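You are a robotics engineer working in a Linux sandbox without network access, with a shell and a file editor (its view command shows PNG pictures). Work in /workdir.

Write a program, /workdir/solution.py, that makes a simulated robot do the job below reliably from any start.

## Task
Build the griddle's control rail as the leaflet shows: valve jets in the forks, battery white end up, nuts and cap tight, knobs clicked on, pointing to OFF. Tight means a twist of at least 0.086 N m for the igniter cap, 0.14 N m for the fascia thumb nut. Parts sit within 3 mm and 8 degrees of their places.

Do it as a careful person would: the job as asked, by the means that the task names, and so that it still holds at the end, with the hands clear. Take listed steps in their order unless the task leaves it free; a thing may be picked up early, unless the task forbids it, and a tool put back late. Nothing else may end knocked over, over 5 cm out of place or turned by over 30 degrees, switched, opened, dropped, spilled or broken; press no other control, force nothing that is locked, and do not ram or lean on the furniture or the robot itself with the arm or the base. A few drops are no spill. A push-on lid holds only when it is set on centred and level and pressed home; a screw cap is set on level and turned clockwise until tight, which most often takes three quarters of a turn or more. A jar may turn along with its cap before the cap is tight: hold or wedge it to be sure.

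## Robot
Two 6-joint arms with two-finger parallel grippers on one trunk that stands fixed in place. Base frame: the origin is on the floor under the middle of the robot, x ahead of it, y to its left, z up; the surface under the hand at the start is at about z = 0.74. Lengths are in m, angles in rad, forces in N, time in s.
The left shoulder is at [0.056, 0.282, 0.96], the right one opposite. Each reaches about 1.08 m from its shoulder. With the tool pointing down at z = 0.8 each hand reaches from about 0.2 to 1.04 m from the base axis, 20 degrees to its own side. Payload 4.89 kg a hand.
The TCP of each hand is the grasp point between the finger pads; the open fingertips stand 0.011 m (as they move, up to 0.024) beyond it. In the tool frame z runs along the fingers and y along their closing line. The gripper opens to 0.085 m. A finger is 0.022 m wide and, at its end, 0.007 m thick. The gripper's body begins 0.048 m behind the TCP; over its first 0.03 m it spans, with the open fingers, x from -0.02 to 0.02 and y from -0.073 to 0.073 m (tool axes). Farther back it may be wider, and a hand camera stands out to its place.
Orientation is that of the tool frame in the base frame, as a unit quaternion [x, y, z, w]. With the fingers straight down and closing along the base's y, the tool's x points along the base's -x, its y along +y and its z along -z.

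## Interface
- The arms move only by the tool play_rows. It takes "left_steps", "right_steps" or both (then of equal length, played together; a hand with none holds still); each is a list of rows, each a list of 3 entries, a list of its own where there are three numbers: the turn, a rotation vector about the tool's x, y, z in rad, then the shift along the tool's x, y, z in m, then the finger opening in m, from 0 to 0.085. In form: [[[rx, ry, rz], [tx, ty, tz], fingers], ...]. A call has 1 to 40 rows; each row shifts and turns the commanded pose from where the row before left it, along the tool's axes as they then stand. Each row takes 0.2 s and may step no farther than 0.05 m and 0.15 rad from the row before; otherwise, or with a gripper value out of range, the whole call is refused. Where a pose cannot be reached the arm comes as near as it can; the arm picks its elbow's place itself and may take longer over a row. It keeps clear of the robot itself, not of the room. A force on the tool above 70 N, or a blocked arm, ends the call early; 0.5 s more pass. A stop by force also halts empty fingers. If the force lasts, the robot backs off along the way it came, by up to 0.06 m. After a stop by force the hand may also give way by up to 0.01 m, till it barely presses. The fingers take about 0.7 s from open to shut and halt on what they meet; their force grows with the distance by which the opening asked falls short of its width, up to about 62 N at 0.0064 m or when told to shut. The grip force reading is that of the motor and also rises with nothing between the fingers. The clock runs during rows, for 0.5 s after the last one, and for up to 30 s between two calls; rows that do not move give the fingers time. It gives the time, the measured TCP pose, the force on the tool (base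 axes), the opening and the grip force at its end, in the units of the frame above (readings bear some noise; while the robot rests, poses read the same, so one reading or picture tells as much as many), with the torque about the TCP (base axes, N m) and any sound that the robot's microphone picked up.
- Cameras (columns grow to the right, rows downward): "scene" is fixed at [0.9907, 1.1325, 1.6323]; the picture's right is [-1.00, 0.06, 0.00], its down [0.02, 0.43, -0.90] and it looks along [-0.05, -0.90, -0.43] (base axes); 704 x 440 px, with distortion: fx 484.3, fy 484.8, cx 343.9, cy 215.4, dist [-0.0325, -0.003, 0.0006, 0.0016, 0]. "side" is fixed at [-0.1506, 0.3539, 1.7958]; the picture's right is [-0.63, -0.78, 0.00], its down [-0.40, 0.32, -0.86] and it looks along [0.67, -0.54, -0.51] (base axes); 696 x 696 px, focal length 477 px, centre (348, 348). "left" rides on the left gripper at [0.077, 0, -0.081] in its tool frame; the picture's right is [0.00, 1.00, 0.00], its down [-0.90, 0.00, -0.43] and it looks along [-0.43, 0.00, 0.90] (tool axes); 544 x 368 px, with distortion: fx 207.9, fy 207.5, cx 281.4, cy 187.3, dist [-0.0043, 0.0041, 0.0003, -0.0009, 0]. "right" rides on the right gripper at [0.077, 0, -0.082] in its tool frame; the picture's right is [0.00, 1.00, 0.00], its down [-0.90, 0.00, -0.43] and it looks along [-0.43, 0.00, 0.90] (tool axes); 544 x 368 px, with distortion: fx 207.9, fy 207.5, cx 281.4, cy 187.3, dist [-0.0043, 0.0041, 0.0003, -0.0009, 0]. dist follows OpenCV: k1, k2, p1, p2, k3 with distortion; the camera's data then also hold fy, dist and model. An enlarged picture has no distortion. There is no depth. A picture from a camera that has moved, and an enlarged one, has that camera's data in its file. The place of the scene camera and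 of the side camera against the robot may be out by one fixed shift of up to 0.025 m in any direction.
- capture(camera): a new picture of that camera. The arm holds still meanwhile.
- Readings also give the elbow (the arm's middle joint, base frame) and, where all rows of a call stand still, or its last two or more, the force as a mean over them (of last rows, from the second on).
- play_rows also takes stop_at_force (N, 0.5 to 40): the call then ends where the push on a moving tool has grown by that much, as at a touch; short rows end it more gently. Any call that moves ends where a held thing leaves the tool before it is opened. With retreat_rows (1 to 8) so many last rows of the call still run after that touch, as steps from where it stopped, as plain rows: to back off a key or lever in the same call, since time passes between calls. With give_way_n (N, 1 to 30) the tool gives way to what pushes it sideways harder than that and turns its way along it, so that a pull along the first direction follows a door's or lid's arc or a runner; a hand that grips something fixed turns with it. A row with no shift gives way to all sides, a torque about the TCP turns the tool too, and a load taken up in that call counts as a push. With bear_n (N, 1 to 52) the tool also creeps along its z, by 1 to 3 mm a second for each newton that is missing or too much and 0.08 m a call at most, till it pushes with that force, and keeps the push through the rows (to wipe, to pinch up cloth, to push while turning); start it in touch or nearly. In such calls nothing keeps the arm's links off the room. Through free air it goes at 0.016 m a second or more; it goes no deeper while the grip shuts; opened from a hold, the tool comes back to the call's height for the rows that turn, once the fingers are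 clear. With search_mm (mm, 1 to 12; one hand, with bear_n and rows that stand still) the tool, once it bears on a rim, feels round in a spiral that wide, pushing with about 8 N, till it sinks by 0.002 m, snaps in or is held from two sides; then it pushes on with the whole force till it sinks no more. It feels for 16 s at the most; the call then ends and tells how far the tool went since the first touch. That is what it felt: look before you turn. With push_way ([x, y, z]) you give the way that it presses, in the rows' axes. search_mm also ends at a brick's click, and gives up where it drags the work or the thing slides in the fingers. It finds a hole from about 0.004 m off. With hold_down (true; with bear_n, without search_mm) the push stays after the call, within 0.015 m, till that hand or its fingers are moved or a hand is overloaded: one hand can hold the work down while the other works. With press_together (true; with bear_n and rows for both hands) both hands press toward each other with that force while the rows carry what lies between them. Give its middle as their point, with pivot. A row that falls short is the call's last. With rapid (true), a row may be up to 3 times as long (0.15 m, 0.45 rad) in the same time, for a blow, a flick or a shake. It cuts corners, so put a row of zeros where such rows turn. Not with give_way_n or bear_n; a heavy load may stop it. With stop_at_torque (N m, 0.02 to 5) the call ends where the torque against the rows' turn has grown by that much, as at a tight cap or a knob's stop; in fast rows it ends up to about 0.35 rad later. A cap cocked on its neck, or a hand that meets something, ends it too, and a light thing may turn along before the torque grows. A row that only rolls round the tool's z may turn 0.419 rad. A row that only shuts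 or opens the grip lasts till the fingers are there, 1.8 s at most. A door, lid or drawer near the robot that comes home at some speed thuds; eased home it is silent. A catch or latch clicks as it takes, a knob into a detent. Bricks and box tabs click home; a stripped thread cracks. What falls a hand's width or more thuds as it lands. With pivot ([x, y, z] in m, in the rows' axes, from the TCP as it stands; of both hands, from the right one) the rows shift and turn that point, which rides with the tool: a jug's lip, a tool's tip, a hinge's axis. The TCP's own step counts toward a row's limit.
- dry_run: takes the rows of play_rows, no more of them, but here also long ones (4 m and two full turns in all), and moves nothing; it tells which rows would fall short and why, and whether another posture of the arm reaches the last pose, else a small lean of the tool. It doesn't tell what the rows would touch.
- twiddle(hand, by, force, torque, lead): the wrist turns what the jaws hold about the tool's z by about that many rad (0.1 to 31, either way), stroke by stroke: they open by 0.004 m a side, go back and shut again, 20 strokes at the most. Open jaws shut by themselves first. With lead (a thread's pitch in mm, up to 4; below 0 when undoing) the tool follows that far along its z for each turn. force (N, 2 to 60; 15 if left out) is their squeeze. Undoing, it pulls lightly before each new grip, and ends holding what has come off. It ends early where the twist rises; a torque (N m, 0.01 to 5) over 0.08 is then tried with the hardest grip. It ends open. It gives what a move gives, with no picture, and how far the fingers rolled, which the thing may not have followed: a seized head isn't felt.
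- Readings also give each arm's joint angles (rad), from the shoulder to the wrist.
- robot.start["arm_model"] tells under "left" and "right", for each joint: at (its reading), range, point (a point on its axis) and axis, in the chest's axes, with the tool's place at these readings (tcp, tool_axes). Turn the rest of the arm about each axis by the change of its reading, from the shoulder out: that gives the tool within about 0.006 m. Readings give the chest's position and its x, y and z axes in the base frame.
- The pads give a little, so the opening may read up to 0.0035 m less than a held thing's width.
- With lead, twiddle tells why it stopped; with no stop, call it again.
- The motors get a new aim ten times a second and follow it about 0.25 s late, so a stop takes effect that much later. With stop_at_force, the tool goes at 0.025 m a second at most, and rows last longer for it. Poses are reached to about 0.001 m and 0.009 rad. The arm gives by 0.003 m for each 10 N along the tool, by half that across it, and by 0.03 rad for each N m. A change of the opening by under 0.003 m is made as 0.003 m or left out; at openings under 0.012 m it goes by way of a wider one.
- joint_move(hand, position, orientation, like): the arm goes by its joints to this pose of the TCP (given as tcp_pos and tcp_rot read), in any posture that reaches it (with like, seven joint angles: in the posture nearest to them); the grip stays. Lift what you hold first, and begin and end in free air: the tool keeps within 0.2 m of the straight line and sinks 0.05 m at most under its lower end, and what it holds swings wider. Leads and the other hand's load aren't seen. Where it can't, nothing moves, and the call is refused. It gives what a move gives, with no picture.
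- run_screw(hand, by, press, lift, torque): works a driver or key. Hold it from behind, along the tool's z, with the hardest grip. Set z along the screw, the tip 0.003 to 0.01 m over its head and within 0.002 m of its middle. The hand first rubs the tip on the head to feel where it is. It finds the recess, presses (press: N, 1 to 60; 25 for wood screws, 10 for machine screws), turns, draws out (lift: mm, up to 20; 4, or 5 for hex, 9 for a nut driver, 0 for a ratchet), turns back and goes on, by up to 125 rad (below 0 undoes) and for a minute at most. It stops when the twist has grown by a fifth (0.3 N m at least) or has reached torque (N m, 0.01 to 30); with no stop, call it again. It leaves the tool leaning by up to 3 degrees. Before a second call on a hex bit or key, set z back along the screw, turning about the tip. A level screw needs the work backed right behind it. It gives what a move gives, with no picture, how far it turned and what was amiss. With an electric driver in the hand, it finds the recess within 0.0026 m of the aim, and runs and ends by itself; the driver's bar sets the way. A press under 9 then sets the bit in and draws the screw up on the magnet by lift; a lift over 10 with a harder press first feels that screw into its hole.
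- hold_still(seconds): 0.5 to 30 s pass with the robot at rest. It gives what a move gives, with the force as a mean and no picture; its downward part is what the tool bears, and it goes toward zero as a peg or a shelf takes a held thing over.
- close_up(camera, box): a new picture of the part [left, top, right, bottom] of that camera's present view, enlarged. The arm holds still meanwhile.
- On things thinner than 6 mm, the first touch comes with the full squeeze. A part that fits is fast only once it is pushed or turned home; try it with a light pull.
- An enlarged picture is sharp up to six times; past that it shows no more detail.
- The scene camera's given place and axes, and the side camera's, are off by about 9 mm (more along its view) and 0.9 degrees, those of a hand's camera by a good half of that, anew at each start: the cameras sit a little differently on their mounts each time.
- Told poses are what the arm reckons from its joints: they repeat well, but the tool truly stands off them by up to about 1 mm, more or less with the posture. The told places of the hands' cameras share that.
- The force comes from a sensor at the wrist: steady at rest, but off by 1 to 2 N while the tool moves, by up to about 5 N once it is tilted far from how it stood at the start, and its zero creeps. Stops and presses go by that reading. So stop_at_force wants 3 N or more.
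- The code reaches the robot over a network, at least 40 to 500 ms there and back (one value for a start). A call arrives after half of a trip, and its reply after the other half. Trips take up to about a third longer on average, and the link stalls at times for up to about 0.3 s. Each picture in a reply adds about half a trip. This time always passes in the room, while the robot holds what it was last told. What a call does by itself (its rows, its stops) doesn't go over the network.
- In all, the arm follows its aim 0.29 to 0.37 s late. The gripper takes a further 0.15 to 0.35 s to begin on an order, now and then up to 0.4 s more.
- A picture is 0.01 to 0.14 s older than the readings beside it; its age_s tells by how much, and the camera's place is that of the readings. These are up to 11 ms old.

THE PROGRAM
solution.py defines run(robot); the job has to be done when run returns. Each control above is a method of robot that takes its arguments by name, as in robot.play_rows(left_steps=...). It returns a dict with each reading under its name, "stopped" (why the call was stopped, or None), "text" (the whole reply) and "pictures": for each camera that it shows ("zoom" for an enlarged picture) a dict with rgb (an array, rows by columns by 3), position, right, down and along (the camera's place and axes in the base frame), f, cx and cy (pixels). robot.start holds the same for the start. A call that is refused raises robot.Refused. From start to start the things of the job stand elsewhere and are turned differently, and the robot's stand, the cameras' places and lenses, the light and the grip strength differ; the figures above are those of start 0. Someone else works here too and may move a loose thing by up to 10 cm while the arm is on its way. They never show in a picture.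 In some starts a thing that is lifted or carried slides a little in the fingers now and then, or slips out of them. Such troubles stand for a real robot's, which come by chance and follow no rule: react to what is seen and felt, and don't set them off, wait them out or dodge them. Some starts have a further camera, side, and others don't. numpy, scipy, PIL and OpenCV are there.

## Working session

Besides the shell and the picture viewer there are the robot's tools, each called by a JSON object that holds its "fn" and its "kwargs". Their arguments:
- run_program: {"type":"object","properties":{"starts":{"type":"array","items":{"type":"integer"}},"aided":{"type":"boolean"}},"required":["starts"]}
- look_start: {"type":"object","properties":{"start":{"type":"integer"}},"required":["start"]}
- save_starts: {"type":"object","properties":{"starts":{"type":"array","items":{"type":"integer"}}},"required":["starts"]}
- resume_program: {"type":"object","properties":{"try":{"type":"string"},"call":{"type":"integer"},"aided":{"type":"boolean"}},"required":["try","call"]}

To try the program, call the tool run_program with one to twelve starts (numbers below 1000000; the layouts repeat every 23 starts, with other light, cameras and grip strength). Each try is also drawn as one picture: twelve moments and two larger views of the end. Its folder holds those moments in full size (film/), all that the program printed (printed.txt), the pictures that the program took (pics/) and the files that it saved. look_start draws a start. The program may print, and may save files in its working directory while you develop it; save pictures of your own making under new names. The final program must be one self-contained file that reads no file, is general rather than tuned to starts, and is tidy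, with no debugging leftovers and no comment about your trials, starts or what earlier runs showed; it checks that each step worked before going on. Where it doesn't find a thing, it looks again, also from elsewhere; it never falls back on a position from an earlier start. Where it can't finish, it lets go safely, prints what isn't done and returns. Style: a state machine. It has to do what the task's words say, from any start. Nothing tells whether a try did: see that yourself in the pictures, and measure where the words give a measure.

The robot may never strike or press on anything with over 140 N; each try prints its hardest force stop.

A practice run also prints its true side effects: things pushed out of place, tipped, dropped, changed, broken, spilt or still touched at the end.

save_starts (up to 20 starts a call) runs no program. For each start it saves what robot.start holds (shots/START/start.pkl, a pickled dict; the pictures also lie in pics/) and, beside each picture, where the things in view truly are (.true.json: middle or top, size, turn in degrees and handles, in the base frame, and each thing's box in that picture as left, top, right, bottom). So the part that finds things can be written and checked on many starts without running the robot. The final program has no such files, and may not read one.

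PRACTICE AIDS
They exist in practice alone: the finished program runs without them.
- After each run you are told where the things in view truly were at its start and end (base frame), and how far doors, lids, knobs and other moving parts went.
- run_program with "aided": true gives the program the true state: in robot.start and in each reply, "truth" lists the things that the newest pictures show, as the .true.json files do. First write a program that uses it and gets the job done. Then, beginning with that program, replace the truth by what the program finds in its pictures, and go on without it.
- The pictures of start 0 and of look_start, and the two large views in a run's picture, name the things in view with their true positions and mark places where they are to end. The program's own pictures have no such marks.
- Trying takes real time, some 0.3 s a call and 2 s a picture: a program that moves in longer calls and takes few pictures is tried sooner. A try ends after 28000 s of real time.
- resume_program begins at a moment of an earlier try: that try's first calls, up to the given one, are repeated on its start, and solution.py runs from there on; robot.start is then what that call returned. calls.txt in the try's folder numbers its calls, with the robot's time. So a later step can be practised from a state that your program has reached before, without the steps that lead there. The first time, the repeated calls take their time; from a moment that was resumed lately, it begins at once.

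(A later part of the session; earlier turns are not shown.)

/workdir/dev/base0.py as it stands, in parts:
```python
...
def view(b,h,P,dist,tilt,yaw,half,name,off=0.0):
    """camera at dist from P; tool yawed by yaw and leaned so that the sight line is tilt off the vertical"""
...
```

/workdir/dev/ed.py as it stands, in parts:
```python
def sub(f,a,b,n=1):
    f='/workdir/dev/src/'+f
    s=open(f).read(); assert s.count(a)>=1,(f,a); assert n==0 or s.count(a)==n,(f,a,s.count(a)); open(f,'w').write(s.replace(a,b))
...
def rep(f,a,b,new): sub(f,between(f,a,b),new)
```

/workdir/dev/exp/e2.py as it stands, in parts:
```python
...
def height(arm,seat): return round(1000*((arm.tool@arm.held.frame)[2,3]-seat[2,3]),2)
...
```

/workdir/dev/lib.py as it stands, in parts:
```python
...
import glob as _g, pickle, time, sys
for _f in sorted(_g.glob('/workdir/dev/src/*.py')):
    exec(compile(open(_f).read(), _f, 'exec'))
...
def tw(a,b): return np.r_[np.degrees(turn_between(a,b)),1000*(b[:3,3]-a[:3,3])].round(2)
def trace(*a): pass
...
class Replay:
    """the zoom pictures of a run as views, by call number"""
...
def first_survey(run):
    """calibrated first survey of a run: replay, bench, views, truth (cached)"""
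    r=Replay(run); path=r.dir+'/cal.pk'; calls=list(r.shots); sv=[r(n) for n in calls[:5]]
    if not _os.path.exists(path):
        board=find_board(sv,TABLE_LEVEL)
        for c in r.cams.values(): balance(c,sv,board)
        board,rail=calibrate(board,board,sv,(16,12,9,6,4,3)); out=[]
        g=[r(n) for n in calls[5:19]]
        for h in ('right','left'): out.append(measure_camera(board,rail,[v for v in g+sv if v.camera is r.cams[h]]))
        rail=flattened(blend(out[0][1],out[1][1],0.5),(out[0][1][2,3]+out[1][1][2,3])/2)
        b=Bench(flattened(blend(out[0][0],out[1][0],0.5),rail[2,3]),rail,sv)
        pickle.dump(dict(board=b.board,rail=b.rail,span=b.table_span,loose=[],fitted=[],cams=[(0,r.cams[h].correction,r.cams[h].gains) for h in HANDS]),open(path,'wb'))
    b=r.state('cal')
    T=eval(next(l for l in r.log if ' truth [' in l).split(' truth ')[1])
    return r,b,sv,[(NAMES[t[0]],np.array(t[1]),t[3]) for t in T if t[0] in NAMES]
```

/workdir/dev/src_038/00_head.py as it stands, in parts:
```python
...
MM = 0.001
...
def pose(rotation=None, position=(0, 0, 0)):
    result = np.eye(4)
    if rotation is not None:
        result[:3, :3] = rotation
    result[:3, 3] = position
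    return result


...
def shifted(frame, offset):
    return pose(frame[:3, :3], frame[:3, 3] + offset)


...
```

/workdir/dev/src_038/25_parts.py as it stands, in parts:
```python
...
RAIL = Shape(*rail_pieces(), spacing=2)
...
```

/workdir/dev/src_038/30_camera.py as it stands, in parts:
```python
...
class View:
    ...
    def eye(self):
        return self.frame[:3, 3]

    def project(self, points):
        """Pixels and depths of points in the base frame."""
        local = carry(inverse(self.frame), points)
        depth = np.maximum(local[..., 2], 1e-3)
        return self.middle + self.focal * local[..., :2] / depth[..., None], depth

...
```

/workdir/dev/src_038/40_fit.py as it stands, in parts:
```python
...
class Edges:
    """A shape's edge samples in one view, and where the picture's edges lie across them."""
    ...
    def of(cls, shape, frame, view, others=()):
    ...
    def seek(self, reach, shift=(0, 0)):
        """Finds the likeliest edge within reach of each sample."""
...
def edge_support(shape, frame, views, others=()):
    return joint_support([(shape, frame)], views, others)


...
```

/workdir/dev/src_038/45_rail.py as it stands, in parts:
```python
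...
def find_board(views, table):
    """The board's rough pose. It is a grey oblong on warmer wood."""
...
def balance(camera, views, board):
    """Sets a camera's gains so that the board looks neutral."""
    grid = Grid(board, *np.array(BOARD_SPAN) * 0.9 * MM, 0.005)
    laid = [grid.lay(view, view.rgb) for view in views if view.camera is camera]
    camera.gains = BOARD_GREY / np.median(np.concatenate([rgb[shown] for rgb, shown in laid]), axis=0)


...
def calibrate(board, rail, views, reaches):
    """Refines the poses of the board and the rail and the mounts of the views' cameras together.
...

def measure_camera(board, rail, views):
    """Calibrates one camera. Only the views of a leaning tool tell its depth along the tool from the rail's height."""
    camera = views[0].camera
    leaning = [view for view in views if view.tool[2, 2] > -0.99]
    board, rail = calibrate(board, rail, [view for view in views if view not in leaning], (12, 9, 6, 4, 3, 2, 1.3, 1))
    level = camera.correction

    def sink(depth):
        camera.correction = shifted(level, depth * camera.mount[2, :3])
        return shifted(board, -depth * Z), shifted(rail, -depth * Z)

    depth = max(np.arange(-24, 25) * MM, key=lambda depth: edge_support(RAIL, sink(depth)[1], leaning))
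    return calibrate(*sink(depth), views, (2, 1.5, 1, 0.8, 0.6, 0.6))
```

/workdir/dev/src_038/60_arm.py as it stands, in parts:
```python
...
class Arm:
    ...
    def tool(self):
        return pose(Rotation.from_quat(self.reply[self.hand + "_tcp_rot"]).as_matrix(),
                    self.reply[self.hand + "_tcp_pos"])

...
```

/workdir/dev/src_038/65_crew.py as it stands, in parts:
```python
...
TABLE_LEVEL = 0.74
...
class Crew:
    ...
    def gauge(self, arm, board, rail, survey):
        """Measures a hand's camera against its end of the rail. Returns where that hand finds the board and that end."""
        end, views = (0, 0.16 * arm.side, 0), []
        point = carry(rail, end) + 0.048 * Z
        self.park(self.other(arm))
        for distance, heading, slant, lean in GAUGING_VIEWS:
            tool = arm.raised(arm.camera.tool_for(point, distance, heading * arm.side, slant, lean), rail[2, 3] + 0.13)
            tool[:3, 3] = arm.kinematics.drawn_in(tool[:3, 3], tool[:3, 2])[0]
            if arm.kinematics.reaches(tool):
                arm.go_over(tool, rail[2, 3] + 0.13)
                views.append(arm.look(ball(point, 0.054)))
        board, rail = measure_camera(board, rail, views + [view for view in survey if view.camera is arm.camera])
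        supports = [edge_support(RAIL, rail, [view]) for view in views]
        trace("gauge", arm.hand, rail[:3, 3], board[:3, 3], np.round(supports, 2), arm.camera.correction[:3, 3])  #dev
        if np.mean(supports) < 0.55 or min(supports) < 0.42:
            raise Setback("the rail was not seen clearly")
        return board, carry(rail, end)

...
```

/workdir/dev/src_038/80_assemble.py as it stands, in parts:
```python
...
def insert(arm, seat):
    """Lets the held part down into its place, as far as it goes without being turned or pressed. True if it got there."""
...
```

```bash
cd /workdir/dev; python3 - <<'E'
import sys; sys.path.insert(0,'/workdir/dev')
from ed import rep
rep('45_rail.py','def measure_camera(',None,'''def measure_camera(board, rail, views):
    """Calibrates one camera. Only the views of a leaning tool tell its depth along the tool from the rail's height.

    The last view is one of those by which the rail was placed roughly.
    """
    camera = views[0].camera
    leaning = [view for view in views if view.tool[2, 2] > -0.99]
    upright = [view for view in views if view not in leaning]

    def moved_by(offset, board, rail, correction):
        """Moves the camera along the tool's axes, and with it what it has seen."""
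        camera.correction = shifted(correction, offset @ camera.mount[:3, :3])
        return [shifted(frame, views[-1].tool[:3, :3] @ offset) for frame in (board, rail)]

    def fitted(start):
        board, rail = calibrate(*start, upright, (8, 6, 4, 3, 2, 1.3, 1))
        return edge_support(RAIL, rail, upright), board, rail, camera.correction

    rough = camera.correction
    _, *best = max((fitted(moved_by((x * X + y * Y) * MM, board, rail, rough))
                    for x, y in itertools.product((0, -7, 7), repeat=2)), key=lambda result: result[0])
    depth = max(np.arange(-24, 25) * MM, key=lambda depth: edge_support(RAIL, moved_by(depth * Z, *best)[1], leaning))
    return calibrate(*moved_by(depth * Z, *best), views, (2, 1.5, 1, 0.8, 0.6, 0.6))
''')
E
tail -30 src/45_rail.py | head -5
cat > _a.py <<'E'
from lib import *
import glob,os,sys
new=measure_camera
src=open('/workdir/dev/src_038/45_rail.py').read(); exec(src[src.index('def measure_camera('):].replace('def measure_camera','def old'))
runs=sorted(os.path.basename(os.path.dirname(p)) for p in glob.glob('/workdir/runs/0[23]*/start.pk'))
runs=[r for r in runs if r[:3] in ('026','027','028','033','037','038')][int(sys.argv[1])::2]
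rng=np.random.default_rng(int(sys.argv[1])); P=float(sys.argv[2])
for run in runs:
    r=Replay(run); calls=list(r.shots); sv=[r(n) for n in calls[:5]]
    gl=[l for l in r.log if 'gauge' in l or 'SETBACK' in l]
    g=[r(n) for n in calls[5:19]] if 'gauge left' in gl[1] else [r(n) for n in calls[5:12]]
    for c in r.cams.values():
        d=pose(None,rng.normal(0,P*MM,3))
        for v in sv+g:
            if v.camera is c: v.told=v.told@d
    board=find_board(sv,TABLE_LEVEL)
    for c in r.cams.values(): balance(c,sv,board)
    board,rail=calibrate(board,board,sv,(16,12,9,6,4,3)); out=[]
    for h in ('right','left'):
        cam=r.cams[h]; mine=[v for v in g if v.camera is cam]
        if not mine: continue
        c0=cam.correction
        for f in (old,new):
            cam.correction=c0; t=time.time()
            b,rl=f(board,rail,mine+[v for v in sv if v.camera is cam])
            s=[edge_support(RAIL,rl,[v]) for v in mine]
            out.append(f"{h[0]} {f.__name__[:3]} {np.mean(s):.2f} {min(s):.2f} z{rl[2,3]*1000:.1f} {time.time()-t:.0f}s"+(' BAD' if np.mean(s)<0.55 or min(s)<0.42 else ''))
    print(run,' | '.join(out),flush=True)
E
(OMP_NUM_THREADS=1 python3 _a.py 0 3 > /tmp/g0.txt 2>&1 &) ; OMP_NUM_THREADS=1 timeout 560 python3 _a.py 1 3 > /tmp/g1.txt 2>&1; cat /tmp/g0.txt /tmp/g1.txt
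```

```text
        board = rail @ twisted(change[:6]) @ inverse(rail) @ board @ twisted(np.r_[0, 0, change[6:9], 0])
        rail = rail @ twisted(change[:6])
        for camera, twist in zip(cameras, change[9:].reshape(-1, 6)):
            camera.correction = camera.correction @ twisted(twist)
    return board, rail
026_start30 r old 0.75 0.71 z751.6 4s | r mea 0.75 0.71 z751.6 12s | l old 0.74 0.68 z752.0 4s | l mea 0.74 0.68 z752.0 11s
026_start36 r old 0.75 0.67 z752.6 4s | r mea 0.75 0.67 z752.6 14s | l old 0.75 0.70 z753.5 4s | l mea 0.75 0.70 z753.5 12s
026_start38 r old 0.73 0.66 z752.2 5s | r mea 0.73 0.66 z752.2 15s | l old 0.76 0.71 z753.4 4s | l mea 0.76 0.71 z753.5 14s
026_start42 r old 0.74 0.70 z752.4 4s | r mea 0.74 0.70 z752.4 15s | l old 0.76 0.71 z752.8 4s | l mea 0.76 0.71 z752.8 13s
027_start35 r old 0.74 0.66 z752.2 4s | r mea 0.74 0.66 z752.3 14s | l old 0.69 0.66 z753.0 4s | l mea 0.69 0.66 z753.0 13s
027_start45 r old 0.75 0.72 z752.2 4s | r mea 0.75 0.72 z752.2 15s | l old 0.76 0.73 z753.4 4s | l mea 0.76 0.73 z753.4 13s
027_start57 r old 0.75 0.70 z751.8 4s | r mea 0.75 0.70 z751.8 14s | l old 0.76 0.70 z752.3 4s | l mea 0.76 0.70 z752.3 13s
027_start65 r old 0.69 0.62 z751.7 4s | r mea 0.69 0.63 z751.7 15s | l old 0.73 0.67 z754.0 4s | l mea 0.73 0.67 z754.0 13s
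028_start33 r old 0.70 0.66 z751.9 4s | r mea 0.70 0.66 z751.9 13s | l old 0.71 0.67 z752.4 4s | l mea 0.71 0.67 z752.3 13s
028_start47 r old 0.69 0.61 z753.0 5s | r mea 0.69 0.61 z753.0 16s | l old 0.71 0.68 z753.1 5s | l mea 0.71 0.68 z753.1 14s
028_start52 r old 0.75 0.72 z751.3 5s | r mea 0.75 0.72 z751.3 15s | l old 0.75 0.68 z754.2 4s | l mea 0.75 0.68 z754.2 12s
028_start59 r old 0.70 0.64 z752.3 5s | r mea 0.70 0.64 z752.3 15s | l old 0.51 0.25 z753.2 5s BAD | l mea 0.74 0.68 z752.2 14s
028_start65 r old 0.69 0.63 z751.8 5s | r mea 0.69 0.63 z751.8 15s | l old 0.73 0.66 z754.1 4s | l mea 0.73 0.66 z754.1 13s
028_start73 r old 0.70 0.62 z751.7 4s | r mea 0.70 0.62 z751.7 15s | l old 0.73 0.69 z752.6 4s | l mea 0.73 0.69 z752.6 13s
026_start32 r old 0.71 0.67 z751.5 4s | r mea 0.71 0.67 z751.5 12s | l old 0.69 0.64 z753.4 4s | l mea 0.69 0.64 z753.4 11s
026_start37 r old 0.73 0.69 z751.9 4s | r mea 0.73 0.68 z751.9 13s | l old 0.74 0.72 z752.8 4s | l mea 0.74 0.72 z752.8 12s
026_start41 r old 0.76 0.71 z752.6 4s | r mea 0.76 0.71 z752.6 14s | l old 0.73 0.65 z753.3 4s | l mea 0.73 0.66 z753.3 14s
026_start45 r old 0.76 0.72 z752.1 4s | r mea 0.76 0.72 z752.1 16s | l old 0.76 0.73 z753.4 4s | l mea 0.76 0.73 z753.4 14s
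027_start40 r old 0.74 0.70 z751.4 5s | r mea 0.74 0.70 z751.3 14s | l old 0.70 0.63 z752.7 4s | l mea 0.70 0.63 z752.7 13s
027_start49 r old 0.71 0.67 z752.2 4s | r mea 0.71 0.67 z752.2 15s | l old 0.73 0.67 z753.5 4s | l mea 0.73 0.67 z753.5 13s
027_start60 r old 0.76 0.70 z752.2 5s | r mea 0.76 0.69 z752.2 14s | l old 0.74 0.68 z753.8 4s | l mea 0.74 0.68 z753.8 13s
027_start74 r old 0.78 0.72 z751.4 4s | r mea 0.78 0.72 z751.4 13s | l old 0.77 0.72 z752.3 4s | l mea 0.77 0.72 z752.3 13s
028_start43 r old 0.76 0.73 z752.2 4s | r mea 0.76 0.73 z752.2 13s | l old 0.75 0.67 z753.6 4s | l mea 0.75 0.67 z753.6 13s
028_start48 r old 0.75 0.72 z751.9 4s | r mea 0.75 0.72 z751.9 14s | l old 0.71 0.68 z752.7 4s | l mea 0.70 0.68 z752.7 13s
028_start54 r old 0.76 0.71 z752.8 4s | r mea 0.76 0.71 z752.8 15s | l old 0.74 0.67 z753.5 4s | l mea 0.74 0.67 z753.5 12s
028_start61 r old 0.74 0.67 z751.4 4s | r mea 0.74 0.67 z751.4 15s | l old 0.71 0.67 z753.3 4s | l mea 0.71 0.67 z753.3 14s
028_start69 r old 0.73 0.69 z752.1 5s | r mea 0.73 0.69 z752.1 15s | l old 0.76 0.67 z753.4 4s | l mea 0.76 0.67 z753.4 13s
028_start88 r old 0.71 0.67 z752.4 5s | r mea 0.71 0.67 z752.4 16s | l old 0.72 0.65 z752.9 4s | l mea 0.72 0.65 z752.8 12s
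033_start101 r old 0.76 0.72 z752.3 4s | r mea 0.76 0.72 z752.3 14s | l old 0.68 0.63 z753.6 4s | l mea 0.44 0.22 z761.9 12s BAD
```

```bash
sleep 420; tail -n +15 /tmp/g0.txt; cd /workdir/dev; cat > _b.py <<'E'
from lib import *
import glob,os,sys
runs=sorted(os.path.basename(os.path.dirname(p)) for p in glob.glob('/workdir/runs/0[23]*/start.pk'))
runs=[r for r in runs if r[:3] in ('026','027','028','033','037','038')][1::2]
rng=np.random.default_rng(1); P=3
for run in runs:
    ds=[pose(None,rng.normal(0,P*MM,3)) for _ in range(2)]
    if run!='033_start101': continue
    r=Replay(run); calls=list(r.shots); sv=[r(n) for n in calls[:5]]; g=[r(n) for n in calls[5:19]]
    for c,d in zip(r.cams.values(),ds):
        for v in sv+g:
            if v.camera is c: v.told=v.told@d
    print([d[:3,3] for d in ds],[l[:150] for l in r.log if 'gauge' in l])
    board=find_board(sv,TABLE_LEVEL)
    for c in r.cams.values(): balance(c,sv,board)
    board,rail=calibrate(board,board,sv,(16,12,9,6,4,3)); cam=r.cams['left']
    print(rail[:3,3],tw(np.eye(4),cam.correction))
    oc=calibrate
    def calibrate(b,rl,v,re):
        b,rl=oc(b,rl,v,re); print(re,rl[:3,3],tw(np.eye(4),cam.correction),np.round([edge_support(RAIL,rl,[x]) for x in v],2), round(edge_support(RAIL,rl,v),3)); return b,rl
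    measure_camera.__globals__['calibrate']=calibrate
    measure_camera(board,rail,[v for v in g+sv if v.camera is cam])
E
python3 _b.py
```

```text
033_start100 r old 0.38 0.18 z749.9 4s BAD | r mea 0.76 0.71 z751.8 15s | l old 0.43 0.21 z763.5 4s BAD | l mea 0.72 0.65 z752.9 12s
033_start103 r old 0.73 0.67 z753.1 4s | r mea 0.73 0.67 z753.1 14s | l old 0.74 0.68 z752.8 4s | l mea 0.74 0.68 z752.8 13s
033_start105 r old 0.76 0.72 z751.5 4s | r mea 0.76 0.72 z751.5 14s | l old 0.72 0.67 z753.0 4s | l mea 0.72 0.67 z753.0 13s
033_start108 r old 0.70 0.65 z750.8 4s | r mea 0.70 0.65 z751.2 15s | l old 0.33 0.16 z744.7 4s BAD | l mea 0.42 0.18 z746.9 13s BAD
033_start111 r old 0.76 0.71 z751.4 5s | r mea 0.76 0.71 z751.4 15s | l old 0.74 0.71 z753.5 4s | l mea 0.74 0.71 z753.6 13s
033_start114 r old 0.76 0.73 z752.0 4s | r mea 0.76 0.73 z752.0 14s | l old 0.73 0.67 z752.7 4s | l mea 0.73 0.67 z752.7 13s
037_start115 r old 0.75 0.71 z752.1 4s | r mea 0.75 0.71 z752.1 14s | l old 0.75 0.68 z753.1 4s | l mea 0.75 0.68 z753.1 13s
037_start117 r old 0.76 0.70 z753.5 4s | r mea 0.76 0.70 z753.5 13s | l old 0.76 0.69 z752.6 4s | l mea 0.76 0.69 z752.6 12s
037_start119 r old 0.76 0.72 z752.9 4s | r mea 0.76 0.72 z752.9 14s | l old 0.70 0.66 z753.5 4s | l mea 0.70 0.66 z753.5 12s
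037_start121 r old 0.74 0.67 z751.4 4s | r mea 0.74 0.67 z751.4 13s | l old 0.75 0.68 z752.6 3s | l mea 0.75 0.68 z752.6 11s
037_start130 r old 0.69 0.64 z751.2 4s | r mea 0.69 0.64 z751.2 14s | l old 0.74 0.69 z752.2 4s | l mea 0.74 0.69 z752.2 12s
037_start134 r old 0.74 0.68 z751.9 4s | r mea 0.74 0.68 z751.9 14s | l old 0.72 0.68 z752.0 4s | l mea 0.72 0.68 z752.0 12s
038_start117 r old 0.77 0.71 z753.6 4s | r mea 0.77 0.71 z753.6 13s | l old 0.75 0.68 z752.6 4s | l mea 0.75 0.68 z752.6 11s
[array([ 0.0027,  0.002 , -0.0019]), array([-0.    ,  0.0013,  0.0014])] ['[26] gauge right [ 0.8459 -0.1148  0.7523] [ 0.8462 -0.1169  0.7523] [0.8  0.75 0.74 0.75 0.75 0.72 0.81] [ 0.004  -0.0055 -0.0059]', '[41] gauge left [ 0.8456 -0.115   0.7536] [ 0.8454 -0.1115  0.7536] [0.74 0.7  0.67 0.66 0.63 0.64 0.72] [ 0.0001 -0.0042 -0.0076]']
[ 0.8507 -0.1081  0.7509] [ 0.06  0.38  0.26 -0.45 -1.56 -1.06]
(8, 6, 4, 3, 2, 1.3, 1) [ 0.8492 -0.1105  0.7528] [-0.08 -0.07  0.62  2.22 -2.34 -2.87] [0.77 0.72 0.22 0.32 0.22 0.   0.47] 0.459
(8, 6, 4, 3, 2, 1.3, 1) [ 0.8451 -0.1085  0.7516] [-0.05  0.07 -0.03 -5.04 -1.98 -2.33] [0.17 0.2  0.22 0.34 0.24 0.   0.46] 0.282
(8, 6, 4, 3, 2, 1.3, 1) [ 0.8538 -0.1073  0.7512] [-0.    0.12  0.18  4.91  0.04 -0.04] [0.76 0.71 0.16 0.32 0.22 0.   0.45] 0.444
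(8, 6, 4, 3, 2, 1.3, 1) [ 0.8493 -0.1134  0.7488] [-0.18  0.02  0.01 -0.26  0.08  0.08] [0.31 0.34 0.18 0.36 0.23 0.   0.46] 0.325
(8, 6, 4, 3, 2, 1.3, 1) [ 0.8442 -0.1166  0.7461] [-0.52 -0.25  0.19 -3.94 -0.26 -0.16] [0.19 0.31 0.15 0.31 0.23 0.   0.45] 0.29
(8, 6, 4, 3, 2, 1.3, 1) [ 0.8579 -0.1143  0.7492] [-0.54  0.11 -0.02  7.62  0.09  0.29] [0.39 0.36 0.11 0.36 0.18 0.   0.47] 0.324
(8, 6, 4, 3, 2, 1.3, 1) [ 0.8495 -0.1015  0.751 ] [ 0.34 -0.25 -0.3   1.55 -4.44 -5.27] [0.19 0.27 0.15 0.32 0.29 0.   0.45] 0.289
(8, 6, 4, 3, 2, 1.3, 1) [ 0.8463 -0.1011  0.7548] [-0.2  -0.18 -0.03 -1.64 -6.55 -8.12] [0.38 0.31 0.37 0.32 0.31 0.   0.46] 0.362
(8, 6, 4, 3, 2, 1.3, 1) [ 0.8579 -0.104   0.7555] [-0.14  0.06  0.09  8.39 -5.47 -6.58] [0.16 0.29 0.11 0.32 0.22 0.   0.47] 0.277
(2, 1.5, 1, 0.8, 0.6, 0.6) [ 0.8488 -0.1107  0.7619] [ -0.01  -0.05   0.69   1.87   1.79 -10.97] [0.77 0.71 0.22 0.34 0.22 0.49 0.33 0.   0.46] 0.447
```

```bash
pkill -f _a.py; cd /workdir/dev; grep -n "shift" src/*.py | grep -v shifted | head; python3 - <<'E'
import sys; sys.path.insert(0,'/workdir/dev')
from ed import rep
rep('45_rail.py','def measure_camera(',None,'''def sighted_shift(view, rail):
    """The level shift of the rail at which one view shows most of its edges."""
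    edges = Edges.of(RAIL, rail, view)
    points = edges.points

    def support(shift):
        edges.pixels = view.project(points + shift)[0]
        return np.sum(edges.seek(1.5 * MM).strengths ** 2 / (1 + (edges.offsets / (MM * edges.scale)) ** 2))

    return max((np.array([x, y, 0]) * MM for x, y in itertools.product(np.arange(-24, 25, 1.5), repeat=2)), key=support)


def measure_camera(board, rail, close, far):
    """Calibrates one camera. Only the views of a leaning tool tell its depth along the tool from the rail's height."""
    camera = close[0].camera
    leaning = [view for view in close if view.tool[2, 2] > -0.99]
    upright = [view for view in close if view not in leaning]
    rates = np.vstack([np.hstack([np.eye(2), -view.tool[:2, :2]]) for view in upright])
    seen = np.concatenate([sighted_shift(view, rail)[:2] for view in upright])
    shift, offset = (np.r_[part, 0] for part in np.linalg.lstsq(rates, seen, rcond=None)[0].reshape(2, 2))
    trace("sighted", (1000 * seen).round(1), (1000 * (seen - rates @ np.r_[shift[:2], offset[:2]])).round(1))  #dev
    camera.correction = shifted(camera.correction, offset @ camera.mount[:3, :3])
    board, rail = calibrate(shifted(board, shift), shifted(rail, shift), upright + far, (6, 4, 4, 3, 3, 2, 1.3, 1))
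    level = camera.correction

    def sink(depth):
        camera.correction = shifted(level, depth * camera.mount[2, :3])
        return shifted(board, -depth * Z), shifted(rail, -depth * Z)

    depth = max(np.arange(-24, 25) * MM, key=lambda depth: edge_support(RAIL, sink(depth)[1], leaning))
    return calibrate(*sink(depth), close + far, (2, 1.5, 1, 0.8, 0.6, 0.6))
''')
E
cat > _a.py <<'E'
from lib import *
import glob,os,sys
new=measure_camera
src=open('/workdir/dev/src_038/45_rail.py').read(); exec(src[src.index('def measure_camera('):].replace('def measure_camera','def old'))
runs=sorted(os.path.basename(os.path.dirname(p)) for p in glob.glob('/workdir/runs/0[23]*/start.pk'))
runs=[r for r in runs if r[:3] in ('026','027','028','033','037','038')][int(sys.argv[1])::2]
rng=np.random.default_rng(int(sys.argv[1])); P=float(sys.argv[2]); only=sys.argv[3:]
if only: measure_camera.__globals__['trace']=print
for run in runs:
    ds=[pose(None,rng.normal(0,P*MM,3)) for _ in range(2)]
    if only and run not in only: continue
    r=Replay(run); calls=list(r.shots); sv=[r(n) for n in calls[:5]]
    gl=[l for l in r.log if 'gauge' in l or 'SETBACK' in l]
    g=[r(n) for n in calls[5:19]] if 'gauge left' in gl[1] else [r(n) for n in calls[5:12]]
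    for c,d in zip(r.cams.values(),ds):
        for v in sv+g:
            if v.camera is c: v.told=v.told@d
    board=find_board(sv,TABLE_LEVEL)
    for c in r.cams.values(): balance(c,sv,board)
    board,rail=calibrate(board,board,sv,(16,12,9,6,4,3)); out=[]
    for h in ('right','left'):
        cam=r.cams[h]; mine=[v for v in g if v.camera is cam]
        if not mine: continue
        c0=cam.correction
        for f in (new,):
            cam.correction=c0; t=time.time()
            b,rl=f(board,rail,mine,[v for v in sv if v.camera is cam])
            s=[edge_support(RAIL,rl,[v]) for v in mine]
            out.append(f"{h[0]} {f.__name__[:3]} {np.mean(s):.2f} {min(s):.2f} z{rl[2,3]*1000:.1f} b{np.round(1000*(b[:2,3]-rl[:2,3]),1)} {time.time()-t:.0f}s"+(' BAD' if np.mean(s)<0.55 or min(s)<0.42 else ''))
    print(run,' | '.join(out),flush=True)
E
(OMP_NUM_THREADS=1 python3 _a.py 0 3 028_start59 033_start100 033_start108 033_start113 038_start143 > /tmp/g0.txt 2>&1 &) ; OMP_NUM_THREADS=1 timeout 560 python3 _a.py 1 3 033_start101 033_start113 038_start143 026_start32 > /tmp/g1.txt 2>&1; sleep 20; cat /tmp/g0.txt /tmp/g1.txt
```

```text
src/30_camera.py:92:                    cv2.fillConvexPoly(mask, cv2.convexHull(np.round(corners * 4).astype(np.int32)), 1, shift=2)
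src/40_fit.py:33:    def seek(self, reach, shift=(0, 0)):
src/40_fit.py:41:        across = (self.pixels + shift)[:, None] + steps[:, None] * self.normals[:, None]
src/40_fit.py:51:        self.offsets = steps[2:-2][best] + step * np.clip(fine, -0.5, 0.5) + self.normals @ shift
src/40_fit.py:61:        """How the offsets follow a turn and a shift of the shape, about and along a frame's axes."""
src/50_search.py:104:        """How well a shape at a pose matches, for each shift of it in the chart by up to half."""
src/50_search.py:151:        shifts = np.round((chart.view.project(centres)[0] - chart.view.project(middle)[0]) * chart.zoom).astype(int)
src/50_search.py:152:        half = min(np.abs(shifts).max(), 40)
src/50_search.py:153:        columns, rows = np.moveaxis(np.clip(shifts + half, 0, 2 * half), -1, 0)
src/55_grips.py:75:def makeshift_grips(part):
sighted [-10.5  -3.  -10.5  -3.  -15.    6.    0.    0.    0.    7.5] [-0.1  0.3 -0.1  0.3 -0.2 -0.5  0.2 -0.4  0.1  0.2]
sighted [ -4.5  10.5  -3.   10.5 -15.    9.    0.    0.   -6.   -6. ] [-1.  -0.3  0.5 -0.3  0.2  0.7  0.1  0.6  0.2 -0.7]
028_start59 r mea 0.70 0.64 z752.3 b[-0.1 -3.5] 17s | l mea 0.74 0.68 z752.2 b[-0.1  0.6] 15s
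sighted [ 3.  13.5  3.  13.5 15.  10.5  0.   1.5  6.  -4.5] [-0.1  0.2 -0.   0.2 -0.4 -0.2  0.5  0.4  0.  -0.7]
sighted [13.5 -3.  13.5 -3.  16.5 10.5  1.5  0.   0.   7.5] [-0.2 -0.5 -0.2 -0.5 -0.3  0.8  0.3  0.3  0.3 -0.1]
033_start100 r mea 0.76 0.71 z751.8 b[ 0.2 -1.9] 16s | l mea 0.72 0.65 z752.9 b[0.6 4.1] 16s
sighted [-12.    4.5 -12.    4.5  -7.5  16.5   0.    0.    6.    6. ] [-0.2 -0.1 -0.2 -0.1  0.4 -0.3 -0.1  0.2  0.3  0.2]
sighted [-9.  10.5 -9.  10.5 -4.5  1.5 -1.5 16.5  4.5 12. ] [ 0.3  0.   0.3  0.  -0.1 -0.2 -0.6  0.5  0.1 -0.3]
033_start108 r mea 0.70 0.65 z751.2 b[-0.1 -2.8] 15s | l mea 0.70 0.66 z753.0 b[-0.1  1. ] 15s
sighted [-7.5 -3.  -7.5 -3.  -9.   3.   0.   0.   0.   4.5] [-0.6 -0.1 -0.6 -0.1  0.8 -0.6  0.2  0.4  0.1  0.4]
sighted [-3.   6.  -1.5  6.  -7.5  4.5  0.   0.  -4.5 -3. ] [-1.   0.2  0.5  0.2  0.7 -0.2  0.5  0.3 -0.8 -0.4]
026_start32 r mea 0.71 0.67 z751.5 b[ 0.1 -2.7] 16s | l mea 0.69 0.64 z753.4 b[-0.1  3.3] 16s
sighted [  1.5 -12.    1.5 -12.   -9.  -13.5   0.    0.   -6.    1.5] [-0.1 -0.3 -0.1 -0.3  0.4  0.1 -0.5  0.5  0.4  0.1]
sighted [  1.5  -3.    1.5  -3.   -7.5   0.   -1.5 -13.5  -7.5 -13.5] [-0.1  0.3 -0.1  0.3  0.3 -0.2 -0.3 -0.5  0.1  0.1]
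033_start101 r mea 0.76 0.72 z752.3 b[ 0.4 -2.2] 16s | l mea 0.68 0.63 z753.6 b[-0.3  3.5] 17s
sighted [-12.   -6.  -12.   -6.   -4.5   4.5   0.  -13.5   7.5  -9. ] [-0.5  0.3 -0.5  0.3  0.2 -1.   0.3  0.4  0.6  0. ]
033_start113 r mea 0.75 0.72 z752.1 b[ 0.2 -2.2] 15s
sighted [  6.  -12.    4.5 -10.5  -4.5 -18.   -1.5   0.   -9.   -1.5] [ 0.7 -1.  -0.8  0.5  0.4  0.2 -0.3  0.2  0.1  0.2]
sighted [-12.   -4.5 -12.   -6.   -7.5 -16.5  -1.5   0.    4.5  -6. ] [ 0.   0.8  0.  -0.7  0.2  0.  -0.4  0.3  0.1 -0.5]
038_start143 r mea 0.70 0.66 z751.8 b[-0.3 -3.8] 16s | l mea 0.74 0.64 z753.7 b[0.5 1.6] 15s
```

```bash
cd /workdir/dev; python3 - <<'E'
import sys; sys.path.insert(0,'/workdir/dev')
from ed import sub
sub('45_rail.py','np.arange(-24, 25, 1.5), repeat=2','range(-30, 31, 2), repeat=2')
sub('40_fit.py','def seek(self, reach, shift=(0, 0)):','def seek(self, reach):')
sub('40_fit.py','(self.pixels + shift)[:, None]','self.pixels[:, None]')
sub('40_fit.py',' + self.normals @ shift\n','\n')
sub('65_crew.py','measure_camera(board, rail, views + [view for view in survey if view.camera is arm.camera])','measure_camera(board, rail, views, [view for view in survey if view.camera is arm.camera])')
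E
sed -i 's/out.append(measure_camera(board,rail,\[v for v in g+sv if v.camera is r.cams\[h\]\]))/out.append(measure_camera(board,rail,[v for v in g if v.camera is r.cams[h]],[v for v in sv if v.camera is r.cams[h]]))/' lib.py
grep -n "seek(" src/*.py | cut -c1-150
(OMP_NUM_THREADS=1 python3 _a.py 0 3 > /tmp/g0.txt 2>&1 &) ; (OMP_NUM_THREADS=1 python3 _a.py 1 3 > /tmp/g1.txt 2>&1 &); cat src/77_haul.py src/80_assemble.py
```

```text
src/40_fit.py:33:    def seek(self, reach):
src/40_fit.py:121:        matches = [match.seek(reach * MM) for match in edges_of(moved(bodies, motion), views, others)]
src/40_fit.py:136:    matches = [match.seek(0.7 * MM) for match in edges_of(bodies, views, others)]
src/40_fit.py:149:        supports.append(match.seek(0.7 * MM).support())
src/45_rail.py:115:            match = Edges.of(shape, frame, view, [(RAIL, rail)] * (shape is MAT)).seek(reach * MM)
src/45_rail.py:136:        return np.sum(edges.seek(1.5 * MM).strengths ** 2 / (1 + (edges.offsets / (MM * edges.scale)) ** 2))
src/50_search.py:219:        return sum(np.sum(match.seek(0.7 * MM).support() - 0.3) for match in matches)

# --------------------------------------------------------------------------
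# Where one hand cannot reach the fascia's middle, both hands bring it nearer: their shut fingers
# lean forward and press on its ends
# --------------------------------------------------------------------------

HAUL_LIFT, HAUL_GAP, HAUL_GIVE, HAUL_PRESS = 6 * MM, 6 * MM, 12 * MM, 18
SHUT_FINGERS = block("black", (-11, 11), (-7.4, 7.4), (-6, fingertip(0) / MM)).corners


@dataclass
class Haul:
    """Each hand's pose in the fascia's frame, and the fascia's pose at the end."""
    part: Part
    holds: list
    target: np.ndarray


def inner_face(hold):
    """The corners of the shut fingertips that face the fascia, from the level of its underside."""
    corners = carry(hold, SHUT_FINGERS) - FASCIA_UNDERSIDE * Z
    return corners[np.argsort(np.sign(hold[1, 3]) * corners[:, 1])[:4]]


def at_end(hold, frame, bench):
    """A pose in the fascia's frame, shifted till the shut fingertips meet its end just off the ground."""
    for _ in range(3):
        corners = carry(frame @ hold, SHUT_FINGERS)
        hold = shifted(hold, (1.2 * MM - np.min(corners[:, 2] - bench.ground(corners, 3 * MM))) * Z)
        inner = inner_face(hold)
        cut = np.array([inner[inner[:, 2].argmin()]]
                       + [a + (b - a) * a[2] / (a[2] - b[2]) for a in inner for b in inner if a[2] < 0 < b[2]])
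        middle = (cut[:, 0].min() + cut[:, 0].max()) / 2
        hold = shifted(hold, (0.05 * frame[2, 0] - middle, np.sign(hold[1, 3]) * FASCIA_END - cut[-1, 1], 0))
    return hold


def end_holds(arm, frame, bench):
    """The poses, in the fascia's frame, at which a hand can press on the end on its side; the most upright first."""
    facing = np.sign(frame[1, 1])
    end = facing * arm.side
    attitudes = sorted(itertools.product(np.arange(0, 1, 0.12), (0.08, 0.16, 0.33), np.arange(4)),
                       key=lambda angles: angles[0] + angles[1] + 0.1 * (angles[2] % 2))
    holds = (at_end(pose(turn(X, -end * outward) @ turn(Y, -facing * forward) @ turn(Z, azimuth * np.pi / 2) @ TOOL_DOWN,
                         (0, end * FASCIA_END, 0.02)), frame, bench) for forward, outward, azimuth in attitudes)
    return [hold for hold in holds if inner_face(hold)[:, 2].min() < -1.5 * MM]


def beside(tool, frame, distance):
    """A hand's pose moved outward, along the fascia."""
    return shifted(tool, distance * frame[:3, 1] * np.sign((tool - frame)[:3, 3] @ frame[:3, 1]))


def haul_way(start, target):
    """Up, across and down. The fascia keeps whatever lean it has until it is let go."""
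    yaw = angle_about(Z, start[:3, 1], target[:3, 1])
    end = pose(turn(Z, yaw) @ start[:3, :3], target[:3, 3])
    end = shifted(end, (target[2, 3] - FASCIA.lowest(end)) * Z)
    level = max(FASCIA.lowest(start), target[2, 3]) + HAUL_LIFT
    return [start] + [shifted(frame, (level - FASCIA.lowest(frame)) * Z) for frame in (start, end)] + [end]


def plan_haul(planner):
    """The shortest haul to where one hand can take the fascia; failing that, one that goes part of the way."""
    crew, room, start = planner.crew, planner.room, planner.part.frame
    bench = crew.bench

    def is_free(frame):
        return room.off_things(FASCIA, frame, 6 * MM) >= 6 * MM

    def bears(arm, hold, frame, margin):
        return (room.takes_shut(arm, frame @ hold, margin)
                and arm.kinematics.reaches(beside(frame @ hold, frame, -HAUL_GIVE)))

    def comes(arm, hold, frame, margin):
        tool = beside(frame @ hold, frame, HAUL_GAP)
        return room.takes_shut(arm, tool, margin) and room.takes_shut(arm, shifted(tool, 0.05 * Z), margin)

    holds = [[hold for hold in end_holds(arm, start, bench) if not bench.shuns(start @ hold)
              and bears(arm, hold, start, MARGINS[1]) and comes(arm, hold, start, MARGINS[1])] for arm in crew.arms]
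    if start[2, 2] < 0.9 or not all(holds):
        return None
    rotation = bench.rail[:3, :3] @ turn(Z, np.pi * (start[1, 1] < 0))
    places = Grid(bench.board, (0.087, 0.145), (-0.3, 0.3), 0.01).points[:, ::2].reshape(-1, 3)
    targets = [pose(rotation, place) for place in places if is_free(pose(rotation, place))]
    ready = [target for target in sorted(targets, key=lambda target: gap(target, start))
             if all(planner.direct(shifted(target, offset), MARGINS[0]) for offset in (0.004 * X, -0.004 * X))]

    def to_go(frame):
        return min((gap(frame, target) for target in ready), default=0)

    for target in ready + sorted((target for target in targets if 0 < to_go(target) < to_go(start) - 0.015), key=to_go):
        _, lifted, across, end = haul_way(start, target)
        frames = [end] + [blend(lifted, across, share) for share in np.linspace(1, 0, 6)]
        if all(map(is_free, frames[:-1])):
            chosen = [next((hold for hold in choice if comes(arm, hold, end, MARGINS[0])
                            and all(bears(arm, hold, frame, MARGINS[0]) for frame in frames)), None)
                      for arm, choice in zip(crew.arms, holds)]
            if all(hold is not None for hold in chosen):
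                return Haul(planner.part, chosen, target)
    return None


def flank(crew, haul):
    """Looks at the fascia's ends and sets a hand down beside each. Returns the holds as they now are."""
    part, bench, views = haul.part, crew.bench, []
    for arm, hold in zip(crew.arms, haul.holds):
        arm.opening = 0.0
        crew.travel(arm, shifted(beside(part.frame @ hold, part.frame, HAUL_GAP), 0.05 * Z), alone=not views)
        views.append(arm.look(ball(carry(part.frame, hold[:3, 3] * [0, 0.85, 0]), 0.09)))
    refind(part, views, bench)
    part.frame = rested(part.frame, bench)
    holds = [at_end(hold, part.frame, bench) for hold in haul.holds]
    for arm, hold in zip(crew.arms, holds):
        tool = beside(part.frame @ hold, part.frame, HAUL_GAP)
        arm.go(shifted(tool, 0.04 * Z))
        if arm.touch(shifted(tool, 0.002 * Z), 6, step=0.005):
            bench.shunned.append(part.frame @ hold)
            raise Setback("the fingers met something beside the fascia")
        arm.follow([tool])
    return holds


def carry_out(crew, haul):
    """Presses the fascia between both hands, carries it and draws the hands off."""
    part, bench, (left, right) = haul.part, crew.bench, crew.arms
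    tools = [part.frame @ hold for hold in flank(crew, haul)]
    way = haul_way(part.frame, haul.target)
    frames = [way[0]] + [frame for start, end in zip(way, way[1:]) for frame in left.line(start, end, 0.005)]
    stretches = [[way[0]] * 7] + [frames[first:first + Arm.MOST_ROWS + 1]
                                  for first in range(0, len(frames) - 1, Arm.MOST_ROWS)]
    crew.play_both([arm.line(arm.aim, tool, 1) * 2 for arm, tool in zip(crew.arms, tools)])
    bench.loose.remove(part)
    for since, *ahead in stretches:
        crew.play_both([[frame @ inverse(since) @ arm.aim for frame in ahead] for arm in crew.arms],
                       bear_n=HAUL_PRESS, press_together=True)
        trace("span", 1000 * (gap(left.tool, right.tool) - gap(*tools)))  #dev
        if gap(left.tool, right.tool) < gap(*tools) - HAUL_GIVE:
            bench.shunned += tools
            raise Setback("the fascia slipped from between the hands")
    crew.play_both([[beside(arm.aim, way[-1], share * 0.012) for share in (0.3, 0.6, 1, 1)] for arm in crew.arms])
    crew.play_both([[shifted(arm.aim, share * 0.06 * Z) for share in (0.3, 0.6, 1)] for arm in crew.arms])
    part.frame = haul.target
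    bench.loose.append(part)

# --------------------------------------------------------------------------
# Putting parts in their places
# --------------------------------------------------------------------------

SEATED, SLIDING_FORCE = 4.5 * MM, 10
# How high over its seat a part may come to rest before it is screwed or pressed home.
RESTS = {"nut": 11 * MM, "cap": 8 * MM, "knob": 7 * MM}
# A thread's pitch and its length, and the twist that counts as tight.
THREADS = {"nut": (1 * MM, 6 * MM, 0.14), "cap": (2 * MM, 4 * MM, 0.086)}


def check_assembly(crew):
    """Looks at both ends of the rail and at its middle, to know how it stands before the fascia goes on."""
    bench, views = crew.bench, []
    for y in (0.12, -0.12):
        point = carry(bench.rail, (0, y, 0.06))
        views += crew.close_views(point, 0.085, count=1)
    track_assembly(bench, views, bench.rail[:3, 3], slack(1e-4, 0.02, 0.005, 0.001), (5, 3, 2, 1.3, 0.8, 0.6))


def present(crew, move):
    """Holds the part beside and above its seat, measures both in one picture, and returns the seat."""
    arm, bench, kind, seat = move.arm, crew.bench, move.part.kind, move.target
    tool = seat @ inverse(arm.held.frame)
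    aside = -0.09 * seat[:3, 0] if kind.name == "fascia" else -0.03 * tool[:3, 0]
    hover = shifted(tool, (kind.entry + HOVER) * Z + aside)
    hover[:3, 3] = arm.kinematics.drawn_in(hover[:3, 3], hover[:3, 2])[0]
    crew.travel(arm, hover)
    view = arm.look(kind.shape.surround(arm.tool @ arm.held.frame, 0.012), ball(seat[:3, 3] + 0.01 * Z, 0.04))
    measure_hold(arm, view)
    held, before = (kind.shape, view.tool @ arm.held.frame), bench.rail
    snap("present", view, bench.assembly() + [held])  #dev
    seat = track_assembly(bench, [view], seat[:3, 3], slack(1e-4, 0.0005, 0.003, 0.001), (4, 3, 2, 1.3, 0.8, 0.6),
                          [held]) @ seat
    move.target = bench.rail @ inverse(before) @ move.target
    if kind.name != "fascia":
        shape, frame = counterpart(bench, seat)
        others = [held] + [body for body in bench.assembly() if body[1] is not frame]
        lifted = [(shape, shifted(frame, (seat - move.target)[:3, 3]))]
        motion = displacement(lifted, pose(None, seat[:3, 3]), [view], slack(1e-4, 1e-4, 0.001, 1e-5), (1.3, 0.8, 0.6), others)
        trace("counterpart", tw(seat, motion @ seat))  #dev
        seat = motion @ seat
    snap("present", view, bench.assembly() + [held])  #dev
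    return seat


def counterpart(bench, seat):
    """The body that a part meets at its seat: a valve or the barrel, or else the rail."""
    below = [part for part in bench.fitted if part.kind.name in ("valve", "barrel")
             and np.linalg.norm((part.frame - seat)[:2, 3]) < 0.01]
    return below[0].body if below else (RAIL, bench.rail)


def height_over(arm, seat):
    return float(((arm.tool @ arm.held.frame)[:3, 3] - seat[:3, 3]) @ Z)


def lower(arm, seat, depth, force=4):
    """Brings the held part over its seat and down until it touches, or to that height above the seat."""
    tool = aligned(arm, seat)
    arm.go(shifted(tool, max(arm.aim[2, 3] - tool[2, 3], 0) * Z))
    arm.go(shifted(tool, (arm.held.kind.entry + 0.006) * Z))
    arm.follow([shifted(tool, (arm.held.kind.entry + 0.005) * Z)])
    return arm.touch(shifted(tool, depth * Z), force, step=0.002)


def is_down(arm, seat, height):
    """Whether the held part is as low as that over its seat. One that seems too high may only have slid in the fingers."""
    if height_over(arm, seat) > height:
        check_hold(arm)
    trace("height", hh(arm, seat))  #dev
    return height_over(arm, seat) < height


def press(arm, force):
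    """Goes on down until the held part bears with that force."""
    for _ in range(3):
        arm.bear(force, rows=6)
        if arm.force[2] > 0.6 * force:
            return


def ease(arm):
    arm.bear(2, rows=6)


def sink(arm, seat, height):
    """Lets the held part slide down to that height over its seat, feeling for the way in where it has to."""
    lower(arm, seat, -3 * MM)
    trace("touch", hh(arm, seat))  #dev
    press(arm, SLIDING_FORCE)
    if is_down(arm, seat, height):
        return True
    arm.bear(SLIDING_FORCE, search_mm=4)
    press(arm, SLIDING_FORCE)
    return is_down(arm, seat, height)


def drop_in(arm, seat):
    """Feeds the battery into the barrel as far as the fingers allow."""
    drop = arm.held.kind.drop
    if lower(arm, seat, drop) and not is_down(arm, seat, drop + 8 * MM):
        arm.bear(5, search_mm=3)
        ease(arm)
    return is_down(arm, seat, drop + 8 * MM)


def insert(arm, seat):
    """Lets the held part down into its place, as far as it goes without being turned or pressed. True if it got there."""
    if arm.held.kind.drop:
        return drop_in(arm, seat)
    down = sink(arm, seat, RESTS.get(arm.held.kind.name, SEATED))
    ease(arm)
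    return down or "snap" in arm.heard


def recentre(arm, tool):
    """Takes the open fingers back to the thread's axis."""
    arm.follow(arm.sweep(arm.aim, tool))


def regrip(arm, seat, height):
    """Lets go of a nut or the cap at that height over its seat and sets the fingers evenly round it, however it has slid."""
    kind, tool = arm.held.kind, aligned(arm, seat)
    tool = pose(swing(tool[:3, 2], -Z) @ tool[:3, :3], seat[:3, 3] + fitting_grips(kind)[0].tool[2, 3] * Z)
    tool = tool @ pose(None, -arm.off_centre * Y)
    arm.set_fingers(opening_for(arm.width, MARGINS[0]))
    recentre(arm, shifted(tool, height * Z))
    arm.held = Part(kind, inverse(tool) @ seat)


def tighten(arm, upright, wanted):
    """Turns on with the hardest grip until the wrist feels the wanted twist. Returns the most that it felt."""
    opening, twists = arm.opening, []
    for _ in range(3):
        arm.set_fingers(0)
        unloaded = arm.moment[2]
        for _ in range(5):
            arm.play([arm.aim @ pose(turn(Z, angle)) for angle in (0.06, 0.12, 0.18)], loaded=True)
            twists.append(arm.moment[2] - unloaded)
            if len(twists) > 1 and min(twists[-2:]) > wanted:
                break
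        arm.set_fingers(opening)
        recentre(arm, upright)
        trace("twists", np.round(twists, 2))  #dev
        if min(twists[-2:]) > wanted:
            break
    return sorted(twists)[-2]


def screw_home(arm, seat):
    """Turns a nut or the cap that rests on its thread until it is tight. One that binds early is undone again."""
    pitch, length, tight = THREADS[arm.held.kind.name]
    height = min(height_over(arm, seat), length)
    regrip(arm, seat, max(height, 1.5 * MM))
    lowest = aligned(arm, seat)
    for _ in range(4):
        stopped = arm.twiddle(by=2 * np.pi * np.clip(height / pitch + 1, 1.5, 3), force=15, torque=tight, lead=pitch / MM)
        height -= pitch * abs(arm.reply["fingers rolled"]) / (2 * np.pi)
        upright = shifted(lowest, max(height, 1.5 * MM) * Z)
        recentre(arm, upright)
        trace("twiddled", hh(arm, seat), height)  #dev
        if stopped and height < 1.2 * MM:
            break
    if height < 1.2 * MM and tighten(arm, upright, tight + 0.05) > tight:
        return True
    unscrew(arm, pitch)
    return False


def unscrew(arm, pitch):
    """Undoes a nut or the cap until it is off its thread and in the fingers."""
    replies = (arm.twiddle(by=-31, force=30, lead=-pitch / MM) for _ in range(5))
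    if "come off" not in next(filter(None, replies), ""):
        raise Setback(f"the {arm.held.kind.name} does not come off its thread")
    arm.set_fingers(0)


def click_home(arm, seat):
    """Presses a knob onto its stem until it snaps on. Where nothing is heard, a light pull tells whether it did."""
    for force in (22, 34, 44, 52):
        if "snap" not in arm.heard:
            arm.bear(force, rows=6)
    trace("pressed", hh(arm, seat), arm.heard)  #dev
    ease(arm)
    return "snap" in arm.heard or arm.touch(shifted(arm.aim, 8 * MM * Z), 4, step=0.001)


FASTENINGS = {"nut": screw_home, "cap": screw_home, "knob": click_home}


def as_seen(part, views, bench, heights=(0,)):
    """A part where the views show it best: in its place, or at about one of some heights over it."""
    shape, seat = part.body
    others = bench.bodies(without=[part])
    frames = [respun(shape, fit(shape, shifted(seat, height * Z), views, slack(0.02, 0.05, 0.002, 0.002), others=others),
                     views, others) for height in heights]
    best = max((Part(part.kind, frame, edge_support(shape, frame, views, others)) for frame in frames),
               key=lambda seen: seen.score)
    trace("after", round(best.score, 2), tw(seat, best.frame))  #dev
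    snap("after", views[0], [best.body] + others)  #dev
    return best


def is_seated(part, seat):
    offset = (part.frame - seat)[:3, 3]
    return (part.score > FAIR_SCORE and np.linalg.norm(offset[:2]) < 2.5 * MM and abs(offset[2]) < 3.5 * MM
            and np.linalg.norm(turn_between(seat, part.frame) * [1, 1, part.kind.period > 0]) < 0.075)


def take_hold(crew, move, part):
    """Shuts the fingers on a part that is on the rail."""
    move.arm.opening = opening_for(move.grip.width, MARGINS[1])
    crew.travel(move.arm, backed(part.frame @ move.grip.tool, STANDOFF))
    close_on(move.arm, part, move.grip, MARGINS[1])


def turn_to_off(crew, move, knob):
    """Turns a knob that has snapped on askew until it points the right way."""
    arm = move.arm
    take_hold(crew, move, knob)
    turned = arm.aim @ pose(turn(Z, -turn_between(knob.frame, move.target)[2]))
    arm.play(arm.line(arm.aim, turned) + [turned], loaded=True, stop_at_torque=0.2)
    let_go(arm, MARGINS[1])
```

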